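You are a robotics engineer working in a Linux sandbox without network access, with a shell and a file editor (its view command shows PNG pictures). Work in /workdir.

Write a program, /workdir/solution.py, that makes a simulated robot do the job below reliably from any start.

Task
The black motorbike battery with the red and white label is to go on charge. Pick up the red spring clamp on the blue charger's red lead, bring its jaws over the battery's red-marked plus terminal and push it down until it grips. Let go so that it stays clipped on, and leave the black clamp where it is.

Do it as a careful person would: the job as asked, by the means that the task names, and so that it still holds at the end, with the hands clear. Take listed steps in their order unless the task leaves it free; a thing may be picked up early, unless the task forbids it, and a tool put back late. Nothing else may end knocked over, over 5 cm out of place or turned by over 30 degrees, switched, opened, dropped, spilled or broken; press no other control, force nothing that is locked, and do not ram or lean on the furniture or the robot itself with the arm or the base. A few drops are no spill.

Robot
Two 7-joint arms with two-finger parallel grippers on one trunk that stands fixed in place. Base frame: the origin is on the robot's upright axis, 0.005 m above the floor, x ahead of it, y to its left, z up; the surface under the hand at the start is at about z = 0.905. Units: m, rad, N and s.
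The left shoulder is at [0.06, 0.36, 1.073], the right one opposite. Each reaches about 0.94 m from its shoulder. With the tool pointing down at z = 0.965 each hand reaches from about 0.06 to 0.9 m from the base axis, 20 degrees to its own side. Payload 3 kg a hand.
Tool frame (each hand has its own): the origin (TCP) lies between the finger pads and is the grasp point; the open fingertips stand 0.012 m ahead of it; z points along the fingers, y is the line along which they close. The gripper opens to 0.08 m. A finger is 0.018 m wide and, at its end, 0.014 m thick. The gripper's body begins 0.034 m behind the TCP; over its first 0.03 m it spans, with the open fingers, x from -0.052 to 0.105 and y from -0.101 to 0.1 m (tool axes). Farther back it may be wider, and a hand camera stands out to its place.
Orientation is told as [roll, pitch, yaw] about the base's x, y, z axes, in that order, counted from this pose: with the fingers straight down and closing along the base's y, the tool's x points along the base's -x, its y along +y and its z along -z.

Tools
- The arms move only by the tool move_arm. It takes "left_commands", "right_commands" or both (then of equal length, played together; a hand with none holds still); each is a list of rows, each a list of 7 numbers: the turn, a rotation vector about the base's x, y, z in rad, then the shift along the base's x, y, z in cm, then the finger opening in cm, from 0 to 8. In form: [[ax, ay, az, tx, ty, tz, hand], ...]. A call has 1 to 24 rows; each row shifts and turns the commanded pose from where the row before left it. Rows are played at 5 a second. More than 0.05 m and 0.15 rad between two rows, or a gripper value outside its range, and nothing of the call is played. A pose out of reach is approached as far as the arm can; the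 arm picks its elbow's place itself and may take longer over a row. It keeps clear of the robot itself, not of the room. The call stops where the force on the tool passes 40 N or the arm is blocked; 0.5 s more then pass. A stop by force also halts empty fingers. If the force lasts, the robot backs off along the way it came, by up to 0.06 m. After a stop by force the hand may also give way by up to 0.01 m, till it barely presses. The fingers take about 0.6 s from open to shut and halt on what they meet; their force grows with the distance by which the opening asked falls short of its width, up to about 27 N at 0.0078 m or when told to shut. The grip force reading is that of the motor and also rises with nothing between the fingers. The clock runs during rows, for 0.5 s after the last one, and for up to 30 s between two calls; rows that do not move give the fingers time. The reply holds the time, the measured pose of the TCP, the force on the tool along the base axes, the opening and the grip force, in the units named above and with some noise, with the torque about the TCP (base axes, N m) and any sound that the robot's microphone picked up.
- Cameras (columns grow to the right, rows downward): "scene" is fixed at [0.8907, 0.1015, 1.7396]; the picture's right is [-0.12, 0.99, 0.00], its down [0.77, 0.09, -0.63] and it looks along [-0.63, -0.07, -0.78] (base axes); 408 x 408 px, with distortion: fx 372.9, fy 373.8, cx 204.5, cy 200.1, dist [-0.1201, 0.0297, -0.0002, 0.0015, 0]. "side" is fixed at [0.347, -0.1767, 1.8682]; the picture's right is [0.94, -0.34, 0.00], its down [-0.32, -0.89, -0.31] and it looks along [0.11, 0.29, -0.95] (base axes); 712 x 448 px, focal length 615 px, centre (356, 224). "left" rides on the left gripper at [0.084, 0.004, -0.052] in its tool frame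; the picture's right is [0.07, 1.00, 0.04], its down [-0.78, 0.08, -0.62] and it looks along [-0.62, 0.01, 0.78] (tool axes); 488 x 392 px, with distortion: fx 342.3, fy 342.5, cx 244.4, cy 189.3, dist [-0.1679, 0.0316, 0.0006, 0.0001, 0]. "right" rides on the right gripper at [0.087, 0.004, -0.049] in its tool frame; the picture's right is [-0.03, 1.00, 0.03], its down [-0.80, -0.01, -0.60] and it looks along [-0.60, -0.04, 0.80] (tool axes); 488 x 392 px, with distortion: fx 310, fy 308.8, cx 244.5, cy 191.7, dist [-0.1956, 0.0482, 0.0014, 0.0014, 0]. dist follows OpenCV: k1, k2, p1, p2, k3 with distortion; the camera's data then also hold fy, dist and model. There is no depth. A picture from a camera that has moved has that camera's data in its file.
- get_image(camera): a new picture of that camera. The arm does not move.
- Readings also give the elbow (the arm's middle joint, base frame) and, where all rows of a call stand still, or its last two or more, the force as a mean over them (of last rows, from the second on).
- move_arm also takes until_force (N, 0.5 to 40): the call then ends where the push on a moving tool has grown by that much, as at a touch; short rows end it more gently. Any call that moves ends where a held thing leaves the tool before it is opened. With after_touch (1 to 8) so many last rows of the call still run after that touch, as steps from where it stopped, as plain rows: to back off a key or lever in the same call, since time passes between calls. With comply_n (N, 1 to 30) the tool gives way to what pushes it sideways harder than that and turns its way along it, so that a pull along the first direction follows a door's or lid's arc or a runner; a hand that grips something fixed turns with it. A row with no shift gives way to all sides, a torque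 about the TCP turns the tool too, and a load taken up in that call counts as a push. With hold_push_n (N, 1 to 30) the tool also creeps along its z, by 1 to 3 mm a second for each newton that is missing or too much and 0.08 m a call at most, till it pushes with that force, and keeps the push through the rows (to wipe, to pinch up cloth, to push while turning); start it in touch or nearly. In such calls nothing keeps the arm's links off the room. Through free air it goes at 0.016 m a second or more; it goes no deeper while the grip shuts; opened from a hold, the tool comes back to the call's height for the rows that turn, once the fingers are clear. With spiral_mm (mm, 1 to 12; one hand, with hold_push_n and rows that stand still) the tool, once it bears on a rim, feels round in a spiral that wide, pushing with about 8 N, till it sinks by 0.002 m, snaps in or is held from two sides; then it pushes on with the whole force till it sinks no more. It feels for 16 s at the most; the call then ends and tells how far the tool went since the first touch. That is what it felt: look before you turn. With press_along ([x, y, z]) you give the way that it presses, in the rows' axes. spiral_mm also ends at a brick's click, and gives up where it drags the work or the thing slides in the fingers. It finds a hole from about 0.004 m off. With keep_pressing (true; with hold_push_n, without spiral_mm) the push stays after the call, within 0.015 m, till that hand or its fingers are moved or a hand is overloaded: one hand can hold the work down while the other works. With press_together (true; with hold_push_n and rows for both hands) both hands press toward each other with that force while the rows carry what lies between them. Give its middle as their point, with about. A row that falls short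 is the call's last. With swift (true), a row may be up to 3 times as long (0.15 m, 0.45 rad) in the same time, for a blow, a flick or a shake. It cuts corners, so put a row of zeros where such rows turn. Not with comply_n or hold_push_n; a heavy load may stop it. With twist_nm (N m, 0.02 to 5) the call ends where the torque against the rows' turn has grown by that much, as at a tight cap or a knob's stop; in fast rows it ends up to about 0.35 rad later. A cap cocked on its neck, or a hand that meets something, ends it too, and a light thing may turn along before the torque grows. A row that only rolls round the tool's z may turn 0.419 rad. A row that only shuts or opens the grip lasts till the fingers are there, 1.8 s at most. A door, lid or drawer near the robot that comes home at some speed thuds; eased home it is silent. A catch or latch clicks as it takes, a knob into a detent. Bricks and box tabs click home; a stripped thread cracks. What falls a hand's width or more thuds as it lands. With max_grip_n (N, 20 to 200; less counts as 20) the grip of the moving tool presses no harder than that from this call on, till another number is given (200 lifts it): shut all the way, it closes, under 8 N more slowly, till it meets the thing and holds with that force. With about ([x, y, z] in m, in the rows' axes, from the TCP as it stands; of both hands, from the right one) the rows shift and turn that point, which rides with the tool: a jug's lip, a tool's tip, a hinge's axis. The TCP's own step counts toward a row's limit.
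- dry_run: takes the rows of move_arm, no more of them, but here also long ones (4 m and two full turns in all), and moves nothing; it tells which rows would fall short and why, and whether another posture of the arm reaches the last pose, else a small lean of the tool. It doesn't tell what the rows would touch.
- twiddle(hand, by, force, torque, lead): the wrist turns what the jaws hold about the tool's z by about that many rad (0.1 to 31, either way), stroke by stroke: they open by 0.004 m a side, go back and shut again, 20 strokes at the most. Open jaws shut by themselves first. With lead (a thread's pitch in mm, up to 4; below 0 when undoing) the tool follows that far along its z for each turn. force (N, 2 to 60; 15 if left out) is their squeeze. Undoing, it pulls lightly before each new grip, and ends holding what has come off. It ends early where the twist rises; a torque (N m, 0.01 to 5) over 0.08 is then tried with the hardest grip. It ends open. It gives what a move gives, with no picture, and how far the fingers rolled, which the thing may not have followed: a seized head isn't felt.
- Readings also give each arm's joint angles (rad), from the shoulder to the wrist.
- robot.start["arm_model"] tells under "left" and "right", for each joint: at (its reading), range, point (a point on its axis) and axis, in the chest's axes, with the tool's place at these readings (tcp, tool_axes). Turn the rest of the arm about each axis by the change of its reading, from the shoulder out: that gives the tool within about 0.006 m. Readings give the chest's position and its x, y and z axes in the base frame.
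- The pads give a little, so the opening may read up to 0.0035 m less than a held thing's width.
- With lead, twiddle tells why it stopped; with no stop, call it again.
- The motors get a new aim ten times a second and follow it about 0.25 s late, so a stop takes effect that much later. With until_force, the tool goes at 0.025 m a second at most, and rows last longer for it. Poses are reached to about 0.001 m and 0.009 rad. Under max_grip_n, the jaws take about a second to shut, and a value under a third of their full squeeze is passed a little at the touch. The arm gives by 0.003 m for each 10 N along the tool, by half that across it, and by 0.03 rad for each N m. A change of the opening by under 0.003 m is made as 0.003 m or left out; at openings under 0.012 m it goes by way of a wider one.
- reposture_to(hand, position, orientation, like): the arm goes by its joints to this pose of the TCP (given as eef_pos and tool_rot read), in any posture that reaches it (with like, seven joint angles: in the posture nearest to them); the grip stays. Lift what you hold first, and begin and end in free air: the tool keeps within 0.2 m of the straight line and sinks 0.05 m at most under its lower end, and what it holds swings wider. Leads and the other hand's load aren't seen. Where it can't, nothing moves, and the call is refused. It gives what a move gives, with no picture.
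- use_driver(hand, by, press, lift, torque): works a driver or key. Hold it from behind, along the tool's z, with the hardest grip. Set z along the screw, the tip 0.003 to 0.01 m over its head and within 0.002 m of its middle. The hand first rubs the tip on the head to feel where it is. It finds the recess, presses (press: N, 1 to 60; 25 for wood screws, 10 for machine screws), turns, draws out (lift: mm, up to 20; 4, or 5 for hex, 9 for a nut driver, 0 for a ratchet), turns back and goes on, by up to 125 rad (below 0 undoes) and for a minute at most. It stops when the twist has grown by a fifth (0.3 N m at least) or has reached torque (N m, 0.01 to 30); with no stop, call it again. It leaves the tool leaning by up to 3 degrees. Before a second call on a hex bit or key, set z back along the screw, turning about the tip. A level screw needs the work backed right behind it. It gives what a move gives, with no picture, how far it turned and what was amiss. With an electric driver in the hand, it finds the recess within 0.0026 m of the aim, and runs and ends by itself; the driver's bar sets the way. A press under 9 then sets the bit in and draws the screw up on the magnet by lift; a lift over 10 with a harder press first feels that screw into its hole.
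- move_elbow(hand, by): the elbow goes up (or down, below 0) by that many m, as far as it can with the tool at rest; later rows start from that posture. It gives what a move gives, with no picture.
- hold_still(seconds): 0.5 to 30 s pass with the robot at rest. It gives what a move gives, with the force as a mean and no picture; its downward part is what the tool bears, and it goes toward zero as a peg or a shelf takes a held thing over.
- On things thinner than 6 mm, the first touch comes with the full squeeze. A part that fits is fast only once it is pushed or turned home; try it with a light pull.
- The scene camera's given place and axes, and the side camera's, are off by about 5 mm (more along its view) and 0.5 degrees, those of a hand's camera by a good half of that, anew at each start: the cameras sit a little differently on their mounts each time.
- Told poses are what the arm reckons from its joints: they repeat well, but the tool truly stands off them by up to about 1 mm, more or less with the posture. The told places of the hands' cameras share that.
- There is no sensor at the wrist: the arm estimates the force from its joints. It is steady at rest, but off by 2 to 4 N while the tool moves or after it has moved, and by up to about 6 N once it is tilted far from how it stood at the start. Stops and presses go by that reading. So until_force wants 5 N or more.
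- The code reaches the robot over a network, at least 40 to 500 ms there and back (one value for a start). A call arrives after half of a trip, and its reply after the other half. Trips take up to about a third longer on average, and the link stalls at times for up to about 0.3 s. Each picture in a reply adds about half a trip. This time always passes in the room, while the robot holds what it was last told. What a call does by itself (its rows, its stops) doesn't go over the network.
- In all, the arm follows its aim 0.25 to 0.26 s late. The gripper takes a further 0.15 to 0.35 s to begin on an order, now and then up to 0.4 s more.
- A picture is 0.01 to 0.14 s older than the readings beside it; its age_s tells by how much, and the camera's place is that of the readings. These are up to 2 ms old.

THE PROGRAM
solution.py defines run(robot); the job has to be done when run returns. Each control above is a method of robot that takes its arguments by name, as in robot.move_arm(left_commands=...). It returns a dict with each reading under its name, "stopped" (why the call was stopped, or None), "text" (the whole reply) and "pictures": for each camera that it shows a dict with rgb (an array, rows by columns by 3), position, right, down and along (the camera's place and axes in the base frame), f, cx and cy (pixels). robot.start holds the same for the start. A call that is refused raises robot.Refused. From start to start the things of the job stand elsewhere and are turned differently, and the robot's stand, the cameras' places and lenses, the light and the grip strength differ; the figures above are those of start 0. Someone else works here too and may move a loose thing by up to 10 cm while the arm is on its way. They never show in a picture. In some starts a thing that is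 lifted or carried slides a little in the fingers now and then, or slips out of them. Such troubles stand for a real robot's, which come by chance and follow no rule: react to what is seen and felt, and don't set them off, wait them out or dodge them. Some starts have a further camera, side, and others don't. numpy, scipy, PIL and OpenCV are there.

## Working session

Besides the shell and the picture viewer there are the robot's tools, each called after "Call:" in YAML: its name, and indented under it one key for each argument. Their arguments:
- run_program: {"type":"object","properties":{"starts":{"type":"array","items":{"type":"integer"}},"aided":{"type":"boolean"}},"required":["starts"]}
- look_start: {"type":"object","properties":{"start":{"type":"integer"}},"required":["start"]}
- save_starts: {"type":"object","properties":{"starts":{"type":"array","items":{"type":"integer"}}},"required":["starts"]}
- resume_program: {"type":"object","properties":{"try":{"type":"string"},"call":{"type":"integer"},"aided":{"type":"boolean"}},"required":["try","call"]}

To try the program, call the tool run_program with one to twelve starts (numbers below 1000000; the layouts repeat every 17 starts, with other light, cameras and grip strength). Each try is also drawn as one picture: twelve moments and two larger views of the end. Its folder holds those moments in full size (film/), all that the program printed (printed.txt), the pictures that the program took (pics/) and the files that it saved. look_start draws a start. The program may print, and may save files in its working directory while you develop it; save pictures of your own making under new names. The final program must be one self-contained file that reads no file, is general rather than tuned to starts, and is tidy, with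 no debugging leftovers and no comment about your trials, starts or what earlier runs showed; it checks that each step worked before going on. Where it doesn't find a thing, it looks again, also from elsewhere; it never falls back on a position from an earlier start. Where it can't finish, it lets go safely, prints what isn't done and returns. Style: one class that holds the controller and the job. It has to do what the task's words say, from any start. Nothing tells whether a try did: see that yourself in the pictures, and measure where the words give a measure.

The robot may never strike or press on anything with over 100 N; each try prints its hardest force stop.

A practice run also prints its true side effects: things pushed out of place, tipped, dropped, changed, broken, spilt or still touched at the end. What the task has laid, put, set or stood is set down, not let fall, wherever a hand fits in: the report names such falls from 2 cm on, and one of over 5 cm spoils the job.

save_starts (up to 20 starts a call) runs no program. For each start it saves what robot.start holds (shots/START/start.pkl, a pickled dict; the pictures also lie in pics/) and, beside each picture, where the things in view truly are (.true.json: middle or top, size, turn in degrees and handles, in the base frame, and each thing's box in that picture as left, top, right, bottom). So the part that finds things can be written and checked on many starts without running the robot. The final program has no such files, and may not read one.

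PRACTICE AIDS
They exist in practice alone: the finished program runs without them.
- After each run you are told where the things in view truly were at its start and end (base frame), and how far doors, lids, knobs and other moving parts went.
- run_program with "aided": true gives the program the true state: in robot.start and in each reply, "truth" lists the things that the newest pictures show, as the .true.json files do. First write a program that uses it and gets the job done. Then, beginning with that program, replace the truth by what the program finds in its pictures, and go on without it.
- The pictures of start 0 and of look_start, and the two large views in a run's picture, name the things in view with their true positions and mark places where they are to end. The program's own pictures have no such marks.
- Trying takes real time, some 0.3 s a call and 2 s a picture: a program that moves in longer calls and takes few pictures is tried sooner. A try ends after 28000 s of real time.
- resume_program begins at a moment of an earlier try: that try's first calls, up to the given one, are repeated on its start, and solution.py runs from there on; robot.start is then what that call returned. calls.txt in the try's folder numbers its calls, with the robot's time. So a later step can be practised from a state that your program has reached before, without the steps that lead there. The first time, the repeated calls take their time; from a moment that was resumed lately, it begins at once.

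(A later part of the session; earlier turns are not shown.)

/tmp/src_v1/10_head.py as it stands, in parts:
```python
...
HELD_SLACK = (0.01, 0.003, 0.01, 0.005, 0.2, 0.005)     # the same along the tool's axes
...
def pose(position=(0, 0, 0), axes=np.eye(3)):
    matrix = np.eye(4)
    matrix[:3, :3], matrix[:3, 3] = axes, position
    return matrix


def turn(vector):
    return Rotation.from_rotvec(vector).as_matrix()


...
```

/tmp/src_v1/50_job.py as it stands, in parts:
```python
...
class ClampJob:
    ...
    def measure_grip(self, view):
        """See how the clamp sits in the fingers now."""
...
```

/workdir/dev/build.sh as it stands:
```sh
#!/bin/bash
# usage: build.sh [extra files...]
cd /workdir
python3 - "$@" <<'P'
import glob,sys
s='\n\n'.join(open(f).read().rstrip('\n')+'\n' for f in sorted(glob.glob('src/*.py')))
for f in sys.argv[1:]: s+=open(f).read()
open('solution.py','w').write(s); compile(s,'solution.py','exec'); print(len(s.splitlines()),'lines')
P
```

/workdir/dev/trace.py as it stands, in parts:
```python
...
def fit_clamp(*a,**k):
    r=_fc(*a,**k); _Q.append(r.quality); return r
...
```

```bash
cd /workdir && cat src/50_job.py
```

```text
# ---------------------------------------------------------------- the job

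class ClampJob:
    """Drives one arm at a time. A step that fails raises RuntimeError and is tried afresh."""

    def __init__(self, robot):
        self.robot = robot
        self.readings = dict(robot.start)
        self.arms = {}
        for name, side in SIDE.items():
            tool = self.tool(name)
            model = robot.start["arm_model"][name]
            self.arms[name] = SimpleNamespace(
                name=name, side=side, aim=tool, opening=WIDE_OPEN, mount=np.eye(4), calibrated=False,
                shoulder=np.add(robot.start["chest position"], model["point"][0]),
                camera=np.linalg.inv(tool) @ make_view(robot.start["pictures"][name]).told)
        self.arm = self.arms["right"]
        self.bench = ROUGH_BENCH_Z
        self.battery = None
        self.clamp = None           # where it last rested
        self.grip = None            # the clamp's pose in the tool's frame while it is held
        self.clipped = False
        self.views = []             # of the latest survey
        self.clutter = np.zeros((0, 3))
        self.blocked = []           # poses of the tool that a touch kept it from

    # ------------------------------------------------------------ moving

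    def tool(self, name=None):
        name = name or self.arm.name
        axes = Rotation.from_euler("xyz", self.readings[f"{name}_tool_rot"]).as_matrix()
        return pose(self.readings[f"{name}_eef_pos"], axes @ TOOL_DOWN)

    def gap(self):
        return self.readings[f"{self.arm.name}_finger_gap"]

    def yaw_and_lean(self, tool, arm):
        """The tool's yaw within the wrist's range, its twist from mid-range, and its lean."""
        lean = swing(-UP, tool[:3, 2])
        middle = heading(tool[:3, 3] - arm.shoulder) - arm.side * np.pi / 4
        twist = wrapped(heading(turn(-lean) @ -tool[:3, 0]) - middle)
        return middle + twist, twist, lean

    def path(self, start, goal, count):
        """Poses from start to goal that turn the hand the way round that its wrist allows."""
        ends = []
        for end in (start, goal):
            yaw, _, lean = self.yaw_and_lean(end, self.arm)
            ends.append([*end[:3, 3], *lean, yaw])
        return [pose(at[:3], turn(at[3:6]) @ turn(UP * at[6]) @ TOOL_DOWN)
                for at in np.linspace(*ends, count + 1)]

    def rows(self, poses):
        return [[*turn_between(a, b).tolist(), *((b - a)[:3, 3] * 100).tolist(),
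                 float(self.arm.opening * 100)] for a, b in zip(poses, poses[1:])]

    def move(self, goal, step=None, **options):
        """Move straight to a pose, `step` metres a row. Returns the last reply."""
        step = step or (0.04 if self.grip is None else 0.02)
        coarse = self.path(self.arm.aim, goal, 8)
        distance, angle = np.max([apart(a, b) for a, b in zip(coarse, coarse[1:])], axis=0) * 8
        count = max(1, int(np.ceil(max(distance / step, angle / min(0.13, 6 * step)))))
        rows = self.rows(self.path(self.arm.aim, goal, count))
        for first in range(0, count, 24):
            reply = self.robot.move_arm(**{f"{self.arm.name}_commands": rows[first:first + 24]},
                                        **options)
            self.readings.update(reply)
            self.arm.aim = self.tool()
            if reply["stopped"]:
                break
        else:
            if apart(goal, self.tool())[0] < 0.004:
                self.arm.aim = goal
        if self.grip is not None and (self.gap() < 0.012 or "left the tool" in str(reply["stopped"])):
            self.grip = None
            raise RuntimeError("the clamp slipped out of the fingers")
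        return reply

    def go(self, goal, step=None, **options):
        """Move through free air."""
        stopped = self.move(goal, step, **options)["stopped"]
        if stopped or apart(goal, self.tool())[0] > 0.015:
            raise RuntimeError(f"the hand did not get through: {stopped or 'out of reach'}")

    def set_fingers(self, opening):
        if opening > 0:
            self.grip = None
        self.arm.opening = opening
        self.move(self.arm.aim)

    def boxes(self, arm, gap):
        return hand_boxes((arm.camera @ arm.mount)[:3, 3], gap)

    def lowest(self, tool, grip):
        points = np.vstack([corners(box) for box in self.boxes(self.arm, WIDE_OPEN)])
        if grip is not None:
            points = np.vstack([points, to_base(grip, corners(CLAMP_BOX))])
        return to_base(tool, points)[:, 2].min()

    def route(self, start, goal, grip):
        """Poses over start and goal between which hand and load pass above the battery."""
        hang = max(tool[2, 3] - self.lowest(tool, grip) for tool in self.path(start, goal, 6))
        level = self.bench + TRAVEL_HEIGHT + hang
        return [shifted(end, UP * max(0, level - end[2, 3])) for end in (start, goal)]

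    def travel(self, goal):
        """Rise, then go to a pose, or to above it if it lies low."""
        for stop in self.route(self.arm.aim, goal, self.grip):
            if max(apart(stop, self.arm.aim)) > 0.001:
                self.go(stop)

    def in_reach(self, stops):
        poses = [self.arm.aim]
        for stop in stops:
            poses += self.path(poses[-1], stop, 3)[1:]
        try:
            reply = self.robot.dry_run(**{f"{self.arm.name}_commands": self.rows(poses)})
        except self.robot.Refused:
            return False
        return "fall short" not in reply["text"]

    def take_arm(self, arm):
        """Park the other arm out of the way and go on with this one."""
        self.arm, = (other for other in self.arms.values() if other is not arm)
        try:
            self.travel(pose([0.40, 0.58 * self.arm.side, ROUGH_BENCH_Z + 0.37], TOOL_DOWN))
        finally:
            self.arm = arm

    # ------------------------------------------------------------ looking

    def look(self):
        picture = self.robot.get_image(camera=self.arm.name)["pictures"][self.arm.name]
        screens = [("finger", self.tool(), box) for box in finger_boxes(self.gap())]
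        if self.grip is not None:
            screens.append(("clamp", self.tool() @ self.grip, CLAMP_BOX))
        if self.battery is not None:
            screens.append(("battery", self.battery, BATTERY_BOX))
        return make_view(picture, self.arm.mount, screens)

    def viewpoint(self, target, axes, distance, row=0.4):
        """A pose that shows a point on a row of the picture, leaning as far as the reach needs."""
        view = make_view(self.robot.start["pictures"][self.arm.name])
        line = sight_lines(view, np.multiply(view.warm.shape[::-1], [0.5, row]))
        offset = axes @ to_base(self.arm.camera @ self.arm.mount, line * distance)
        outward = unit(np.cross(target - self.arm.shoulder, UP))
        for lean in turn(np.outer(np.arange(0, 0.8, 0.04), outward)):
            tool = pose(target - lean @ offset, lean @ axes)
            tool[2, 3] += max(0, self.bench + TRAVEL_HEIGHT - self.lowest(tool, self.grip))
            if self.stretch(tool, self.arm) < EASY_STRETCH:
                break
        return tool

    def look_from(self, tools):
        views = []
        for tool in tools:
            self.travel(tool)
            views.append(self.look())
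        return views

    def survey(self, centre):
        """Four pictures of the bench round a place, from high up."""
        spread = [(0.07, -0.06), (-0.04, -0.08), (-0.07, 0.06), (0.04, 0.08)]
        self.views = self.look_from(self.viewpoint(np.append(at, self.bench), TOOL_DOWN, 0.48)
                                    for at in np.add(centre, spread))

    def search_centres(self, last_seen):
        return ([] if last_seen is None else [last_seen[:2, 3]]) + SEARCH_CENTRES

    def locate_battery(self):
        for centre in self.search_centres(self.battery):
            self.survey(centre)
            battery = find_battery(self.views, self.bench - BATTERY_BOX[0, 2])
            if battery is not None and not self.arm.calibrated:
                battery = self.calibrate_on(battery)
            if battery is not None:
                self.battery, self.bench = battery, battery[2, 3] + BATTERY_BOX[0, 2]
                for view in self.views:
                    view.frame = view.told @ self.arm.mount
                    view.screens = [screen for screen in view.screens if screen[0] != "battery"]
                    view.screens.append(("battery", battery, BATTERY_BOX))
                return
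        raise RuntimeError("the battery was not found")

    def calibrate_on(self, battery):
        """See the lid's marks from several sides: that tells how the camera truly sits."""
        side = self.arm.side
        turns = [[0, 0, 0.6 * side], [0.3, 0, 0], [-0.3, 0, 0], [0, 0, -1.7 * side]]
        views = self.look_from(self.viewpoint(battery[:3, 3], turn(vector) @ TOOL_DOWN, 0.22)
                               for vector in turns)
        fit = fit_battery(views, battery, calibrate=True)
        if fit is None or len(fit.marks) < 7:
            return None
        self.arm.mount, self.arm.calibrated = fit.mount, True
        return fit.pose

    def locate_clamp(self):
        """Find the clamp in a survey made right over it, and what stands round it."""
        clamp = find_clamp(self.views, self.battery)
        centres = iter(self.search_centres(self.clamp))
        for _ in SEARCH_CENTRES:
            centre = next(centres) if clamp is None else clamp[:2, 3]
            self.survey(centre)
            clamp = find_clamp(self.views, self.battery)
            if clamp is not None and np.linalg.norm(clamp[:2, 3] - centre) < 0.06:
                points = raised_points(self.views, self.bench)
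                other = ((box_distance(to_local(clamp, points), CLAMP_BOX) > 0.02)
                         & (box_distance(to_local(self.battery, points), BATTERY_BOX) > 0.02))
                self.clamp, self.clutter = clamp, points[other]
                return
        raise RuntimeError("the red clamp was not found")

    def measure_grip(self, view):
        """See how the clamp sits in the fingers now."""
        tool = self.tool()
        fits = []
        for pitch, drop in product((0, 0.2, -0.2, 0.45, -0.45), (0, 0.012)):
            guess = tool @ pose([0, 0, drop], turn([0, pitch, 0])) @ self.grip
            fits.append(fit_clamp([view], guess, HELD_SLACK, tool[:3, :3]))
            if fits[-1].quality > 0.8:
                break
        best = max(fits, key=lambda fit: fit.quality)
        if best.quality > 0.5:
            self.grip = np.linalg.inv(tool) @ best.pose
        elif not best.hidden:
            raise RuntimeError("the clamp is not seen in the fingers")

    def measure_battery(self, axes):
        """See the marks with the hand turned as it will press, so that camera errors cancel."""
        for distance, spread in ((0.16, 0.035), (0.27, 0.06), (0.18, 0.045), (0.20, 0.02)):
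            views = self.look_from(
                self.viewpoint(self.battery[:3, 3] + way * spread * axes[:, 1], axes, distance, 0.27)
                for way in (-1, 1))
            self.measure_grip(views[-1])
            fit = fit_battery(views, self.battery, height_slack=0.002)
            if fit is not None and distance < 0.25:
                self.battery = fit.pose
                return
            moved = find_battery(views, self.battery[2, 3])
            if moved is not None:
                self.battery = moved
        raise RuntimeError("the battery's marks are not in sight")

    # ------------------------------------------------------------ planning

    def stretch(self, tool, arm):
        wrist = to_base(tool, [0, 0, -WRIST_BACK])
        inward = arm.shoulder + 0.15 * UP - wrist
        wrist += WRIST_ASIDE * unit(inward - tool[:3, 2] * (inward @ tool[:3, 2]))
        return np.linalg.norm(wrist - arm.shoulder)

    def strain(self, tool, arm):
        """A cost for a pose near the end of the arm's reach or of the wrist's range."""
        return ((max(0, self.stretch(tool, arm) - EASY_STRETCH + 0.01) / 0.01) ** 2
                + (max(0, abs(self.yaw_and_lean(tool, arm)[1]) - EASY_TWIST) / 0.1) ** 2)

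    def obstacles(self):
        """Points of the battery and of the clutter, with what stands under them."""
        lid = grid(*(np.linspace(low, high, 16) for low, high in BATTERY_BOX.T[:2]), [0.0])
        posts = grid([-0.062, -0.048, 0.048, 0.062], [-0.007, 0.007], [POST_TOP[2]])
        battery = to_base(self.battery, np.vstack([lid.reshape(-1, 3), posts.reshape(-1, 3)]))
        tops = np.vstack([battery, np.unique(np.round(self.clutter / 0.005), axis=0) * 0.005])
        points = np.vstack([tops - UP * depth for depth in (0, 0.025, 0.05, 0.08)])
        return points[points[:, 2] > self.bench + 0.01]

    def crowding(self, tool, boxes, obstacles):
        """A cost for boxes of the hand coming near other things or into the bench."""
        if min(to_base(tool, corners(box))[:, 2].min() for box in boxes) < self.bench + 0.001:
            return np.inf
        local = to_local(tool, obstacles)
        local = local[np.linalg.norm(local[:, :2], axis=1) < 0.15]
        room = min(box_distance(local, box).min(initial=1) for box in boxes)
        return 8 * ramp(room, 0.02, 0) ** 2 + 30 * ramp(room, 0.002, -0.008)

    def on_post(self, yaw):
        return pose(to_base(self.battery, POST_TOP), turn(UP * yaw))

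    def presses(self, arm, grip, tool):
        """(cost, pose) of the tool with the clamp upright on the post, the easiest first."""
        yaw = self.yaw_and_lean(tool, arm)[0]
        first = yaw - self.yaw_and_lean(self.on_post(0) @ np.linalg.inv(grip), arm)[0]
        options = []
        for change in np.arange(-1, 1, 1 / 8) * np.pi:
            press = self.on_post(first + change) @ np.linalg.inv(grip)
            cost = self.strain(shifted(press, UP * 0.04), arm)
            options.append((cost + 0.3 * abs(self.yaw_and_lean(press, arm)[0] - yaw), press))
        return sorted(options, key=lambda option: option[0])

    def grasp_pose(self, hold):
        """The tool at a hold on the resting clamp, with the fingertips off the bench."""
        tool = self.clamp @ hold
        ground = to_base(self.clamp, corners(CLAMP_BOX))[:, 2].min()
        tips = to_base(tool, corners(finger_boxes(0)[0]))[:, 2].min()
        return shifted(tool, UP * max(0, max(ground, self.bench) + 0.002 - tips))

    def grasps(self, arm):
        """Ways to take the clamp from above, the best first."""
        obstacles = self.obstacles()
        options = []
        for quarter, pitch, height in product(range(4), GRASP_PITCHES, (0.045, 0.054)):
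            hold = pose(UP * height, turn(UP * quarter * np.pi / 2) @ turn([0, pitch, 0]) @ TOOL_DOWN)
            tool = self.grasp_pose(hold)
            if tilt_of(-tool[:3, 2]) > 0.9:
                continue
            width = 2 * CLAMP_BOX[1, 1 - quarter % 2]
            cost = (self.crowding(tool, self.boxes(arm, width + FINGER_ROOM), obstacles)
                    + self.strain(shifted(tool, UP * TRAVEL_HEIGHT), arm)
                    + 2 * abs(pitch) + 0.5 * (quarter % 2 == 0) + 80 * (height - 0.045)
                    + 0.2 * abs(self.yaw_and_lean(tool, arm)[1])
                    + sum(6 * (np.less(apart(tool, other), (0.02, 0.15))).all() for other in self.blocked))
            onward = self.presses(arm, np.linalg.inv(hold), tool)[0][0] if abs(pitch) < 1 else np.inf
            options.append(SimpleNamespace(cost=cost + min(onward, DETOUR_COST), hold=hold, width=width))
        return sorted(options, key=lambda option: option.cost)

    def plan_press(self):
        """The tool's pose for pressing with the present grip, or None."""
        if tilt_of(-self.grip[:3, 2]) > 1.1:
            return None
        boxes, obstacles = self.boxes(self.arm, self.gap() + FINGER_ROOM), self.obstacles()
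        options = [(cost + self.crowding(press, boxes, obstacles), press)
                   for cost, press in self.presses(self.arm, self.grip, self.arm.aim)]
        return self.first_in_reach(options)

    def first_in_reach(self, options):
        for cost, tool in sorted(options, key=lambda option: option[0])[:12]:
            if cost < 30 and self.in_reach([*self.route(self.arm.aim, tool, self.grip), tool]):
                return tool
        return None

    # ------------------------------------------------------------ steps

    def choose_grasp(self):
        """See where things are and pick a grasp, changing arms if the other is much better placed."""
        for may_change in (True, False):
            self.locate_battery()
            self.locate_clamp()
            options = self.grasps(self.arm)
            other, = (arm for arm in self.arms.values() if arm is not self.arm)
            if not (may_change and options[0].cost > 8 and self.grasps(other)[0].cost < options[0].cost - 6):
                break
            self.take_arm(other)
        for grasp in options[:12]:
            tool = self.grasp_pose(grasp.hold)
            if np.isfinite(grasp.cost) and self.in_reach([shifted(tool, UP * TRAVEL_HEIGHT), tool]):
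                return grasp
        raise RuntimeError("no grasp of the clamp is in reach")

    def follow_clamp(self, views, allowance):
        """Refine the clamp's pose from nearer; it has to be about where it was."""
        views.append(self.look())
        latest = fit_clamp(views[-1:], self.clamp)
        if not latest.hidden:
            if latest.quality < 0.55 or apart(latest.pose, self.clamp)[0] > allowance:
                raise RuntimeError("the clamp is no longer where it was seen")
            self.clamp = fit_clamp(views, self.clamp).pose

    def pick_up(self):
        grasp = self.choose_grasp()
        self.arm.opening = grasp.width + FINGER_ROOM
        self.travel(shifted(self.grasp_pose(grasp.hold), UP * 2 * HOVER))
        views = []
        for height in (HOVER, 0):
            self.follow_clamp(views, 0.012)
            tool = self.grasp_pose(grasp.hold)
            self.go(shifted(tool, UP * (self.arm.aim[2, 3] - tool[2, 3])))
            if self.move(shifted(tool, UP * height), 0.02, until_force=TOUCH_N)["stopped"]:
                if self.tool()[2, 3] > tool[2, 3] + 0.005:
                    self.blocked.append(tool)
                    raise RuntimeError("the hand touched something on its way down to the clamp")
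        self.follow_clamp(views, 0.006)
        self.set_fingers(0)
        if abs(self.gap() - grasp.width) > 0.005:
            self.set_fingers(grasp.width + FINGER_ROOM)
            raise RuntimeError("the fingers did not close on the clamp")
        self.grip = pose(to_local(self.tool(), self.clamp[:3, 3]), grasp.hold[:3, :3].T)
        self.travel(self.arm.aim)
        self.measure_grip(self.look())

    def seat_on_post(self):
        """Lower the jaws onto the middle of the plus post until they touch it."""
        correction = np.zeros(3)
        for _ in range(4):
            yaw = heading((self.tool() @ self.grip)[:3, 0])
            goal = shifted(self.on_post(yaw) @ np.linalg.inv(self.grip), correction)
            self.go(shifted(goal, UP * (self.arm.aim[2, 3] - goal[2, 3])), 0.01)
            touched = self.move(shifted(goal, UP * 0.005), 0.01, until_force=TOUCH_N)["stopped"]
            touched = touched or self.move(shifted(goal, UP * -0.010), 0.0015, until_force=TOUCH_N)["stopped"]
            self.measure_grip(self.look())
            clamp = self.tool() @ self.grip
            miss = (clamp - self.on_post(yaw))[:3, 3]
            if touched and np.hypot(*miss[:2]) < 0.001 and abs(miss[2]) < 0.005 and tilt_of(clamp[:3, 2]) < 0.04:
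                return
            correction = np.clip((goal - self.tool())[:3, 3], -0.0015, 0.0015) * [1, 1, 0]
            self.go(shifted(self.arm.aim, UP * (0.008 + max(0, -miss[2]))), 0.01)
        raise RuntimeError("the jaws did not come to rest on the plus post")

    def press_home(self):
        """Push until the clamp grips: it snaps, or it holds against a light pull."""
        reply = self.move(shifted(self.arm.aim, UP * -0.0285), 0.0012, until_force=PRESS_N)
        if not reply["stopped"]:
            self.move(self.tool())
        seated = self.tool()
        self.move(shifted(seated, UP * 0.003))
        held_down = self.tool()[2, 3] - seated[2, 3] < 0.0007
        self.move(seated)
        if not (held_down or "snap" in str(reply.get("heard"))):
            raise RuntimeError("the clamp did not grip the post")

    def clip_on(self):
        press = self.plan_press()
        if press is None:
            self.set_down()
            raise RuntimeError("the clamp had to be set down for a better grip")
        self.measure_battery(press[:3, :3])
        self.travel(self.on_post(heading((press @ self.grip)[:3, 0])) @ np.linalg.inv(self.grip))
        self.seat_on_post()
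        self.press_home()
        self.let_go()

    def let_go(self):
        self.clamp = self.tool() @ self.grip
        self.set_fingers(self.gap() + FINGER_ROOM)
        self.go(shifted(self.arm.aim, UP * 0.07), 0.02)

    def set_down(self):
        """Put the held clamp on a free part of the bench, lying if it cannot be stood up."""
        boxes = self.boxes(self.arm, self.gap() + FINGER_ROOM)
        obstacles = self.obstacles()
        home = to_base(self.clamp, CLAMP_MIDDLE)
        options = []
        for shift, tip, change in product(grid([0, -0.06, -0.12], [-0.07, 0, 0.07], [0]).reshape(-1, 3),
                                          (0, 1, -1), (0, np.pi / 2, -np.pi / 2, np.pi)):
            spot = home + shift
            yaw = heading(spot - self.arm.shoulder) + change
            pitch = np.arctan2(*-self.grip[[0, 2], 2])
            axes = turn(UP * yaw) @ turn([0, tip * np.pi / 2 - pitch, 0]) @ TOOL_DOWN
            tool = pose(spot, axes)
            tool[2, 3] += self.bench - to_base(tool @ self.grip, corners(CLAMP_BOX))[:, 2].min()
            if spot[0] > 0.38 and tilt_of(-axes[:, 2]) < 0.9:
                handles_away = (tool @ self.grip)[:3, 2] @ unit(spot - self.arm.shoulder)
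                cost = (self.crowding(shifted(tool, UP * 0.002), boxes + [ELBOW_ROOM], obstacles)
                        + self.strain(shifted(tool, UP * TRAVEL_HEIGHT), self.arm)
                        + abs(tip) * (4 + 3 * handles_away) + 0.2 * abs(change) + 3 * shift[0] + 3 * abs(shift[1]))
                options.append((cost, tool))
        tool = self.first_in_reach(options)
        if tool is None:
            tool = self.clamp @ np.linalg.inv(self.grip)
        self.travel(tool)
        self.move(shifted(tool, UP * -0.012), 0.02, until_force=TOUCH_N)
        self.let_go()

    def stays_on(self):
        """With the hand clear, look whether the clamp stands on the plus post."""
        views = [self.look()]
        self.go(shifted(self.arm.aim, UP * 0.05 + 0.05 * unit((self.arm.shoulder - self.arm.aim[:3, 3]) * [1, 1, 0])))
        fit = fit_clamp(views + [self.look()], self.clamp)
        return (fit.quality > 0.5 and tilt_of(fit.pose[:3, 2]) < 0.1
                and apart(fit.pose, self.on_post(0))[0] < 0.005)

    def run(self):
        self.take_arm(self.arm)
        for _ in range(ATTEMPTS):
            try:
                if self.grip is None:
                    self.pick_up()
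                self.clip_on()
                if self.stays_on():
                    print("The red clamp is clipped to the plus terminal.")
                    return
                print("Trying again: the clamp did not stay on the post")
            except (RuntimeError, self.robot.Refused) as trouble:
                print(f"Trying again: {trouble}")
        if self.grip is not None:
            self.set_down()
        print("Not done: the red clamp is not clipped to the plus terminal.")


def run(robot):
    ClampJob(robot).run()
```

```bash
cd /workdir && python3 - <<'P'
p='src/50_job.py'; s=open(p).read()
old=s[s.index("    def measure_grip"):s.index("    def measure_battery")]
new='''    def measure_grip(self, view):
        """See how the clamp sits in the fingers now."""
        def fit_from(pitch, drop):
            guess = tool @ pose([0, 0, drop], turn([0, pitch, 0])) @ self.grip
            return fit_clamp([view], guess, HELD_SLACK, tool[:3, :3])

        tool = self.tool()
        best = fit_from(0, 0)
        if best.quality < 0.8:
            slid = max((fit_from(*slide) for slide in product((0, 0.2, -0.2, 0.45, -0.45), (0, 0.012))),
                       key=lambda fit: fit.quality)
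            if slid.quality > best.quality + 0.08:
                best = slid
        if best.quality > 0.4:
            self.grip = np.linalg.inv(tool) @ best.pose
        elif not best.hidden:
            raise RuntimeError("the clamp is not seen in the fingers")

'''
s=s.replace(old,new); open(p,'w').write(s)
P
dev/build.sh dev/trace.py
```

```text
1052 lines
```

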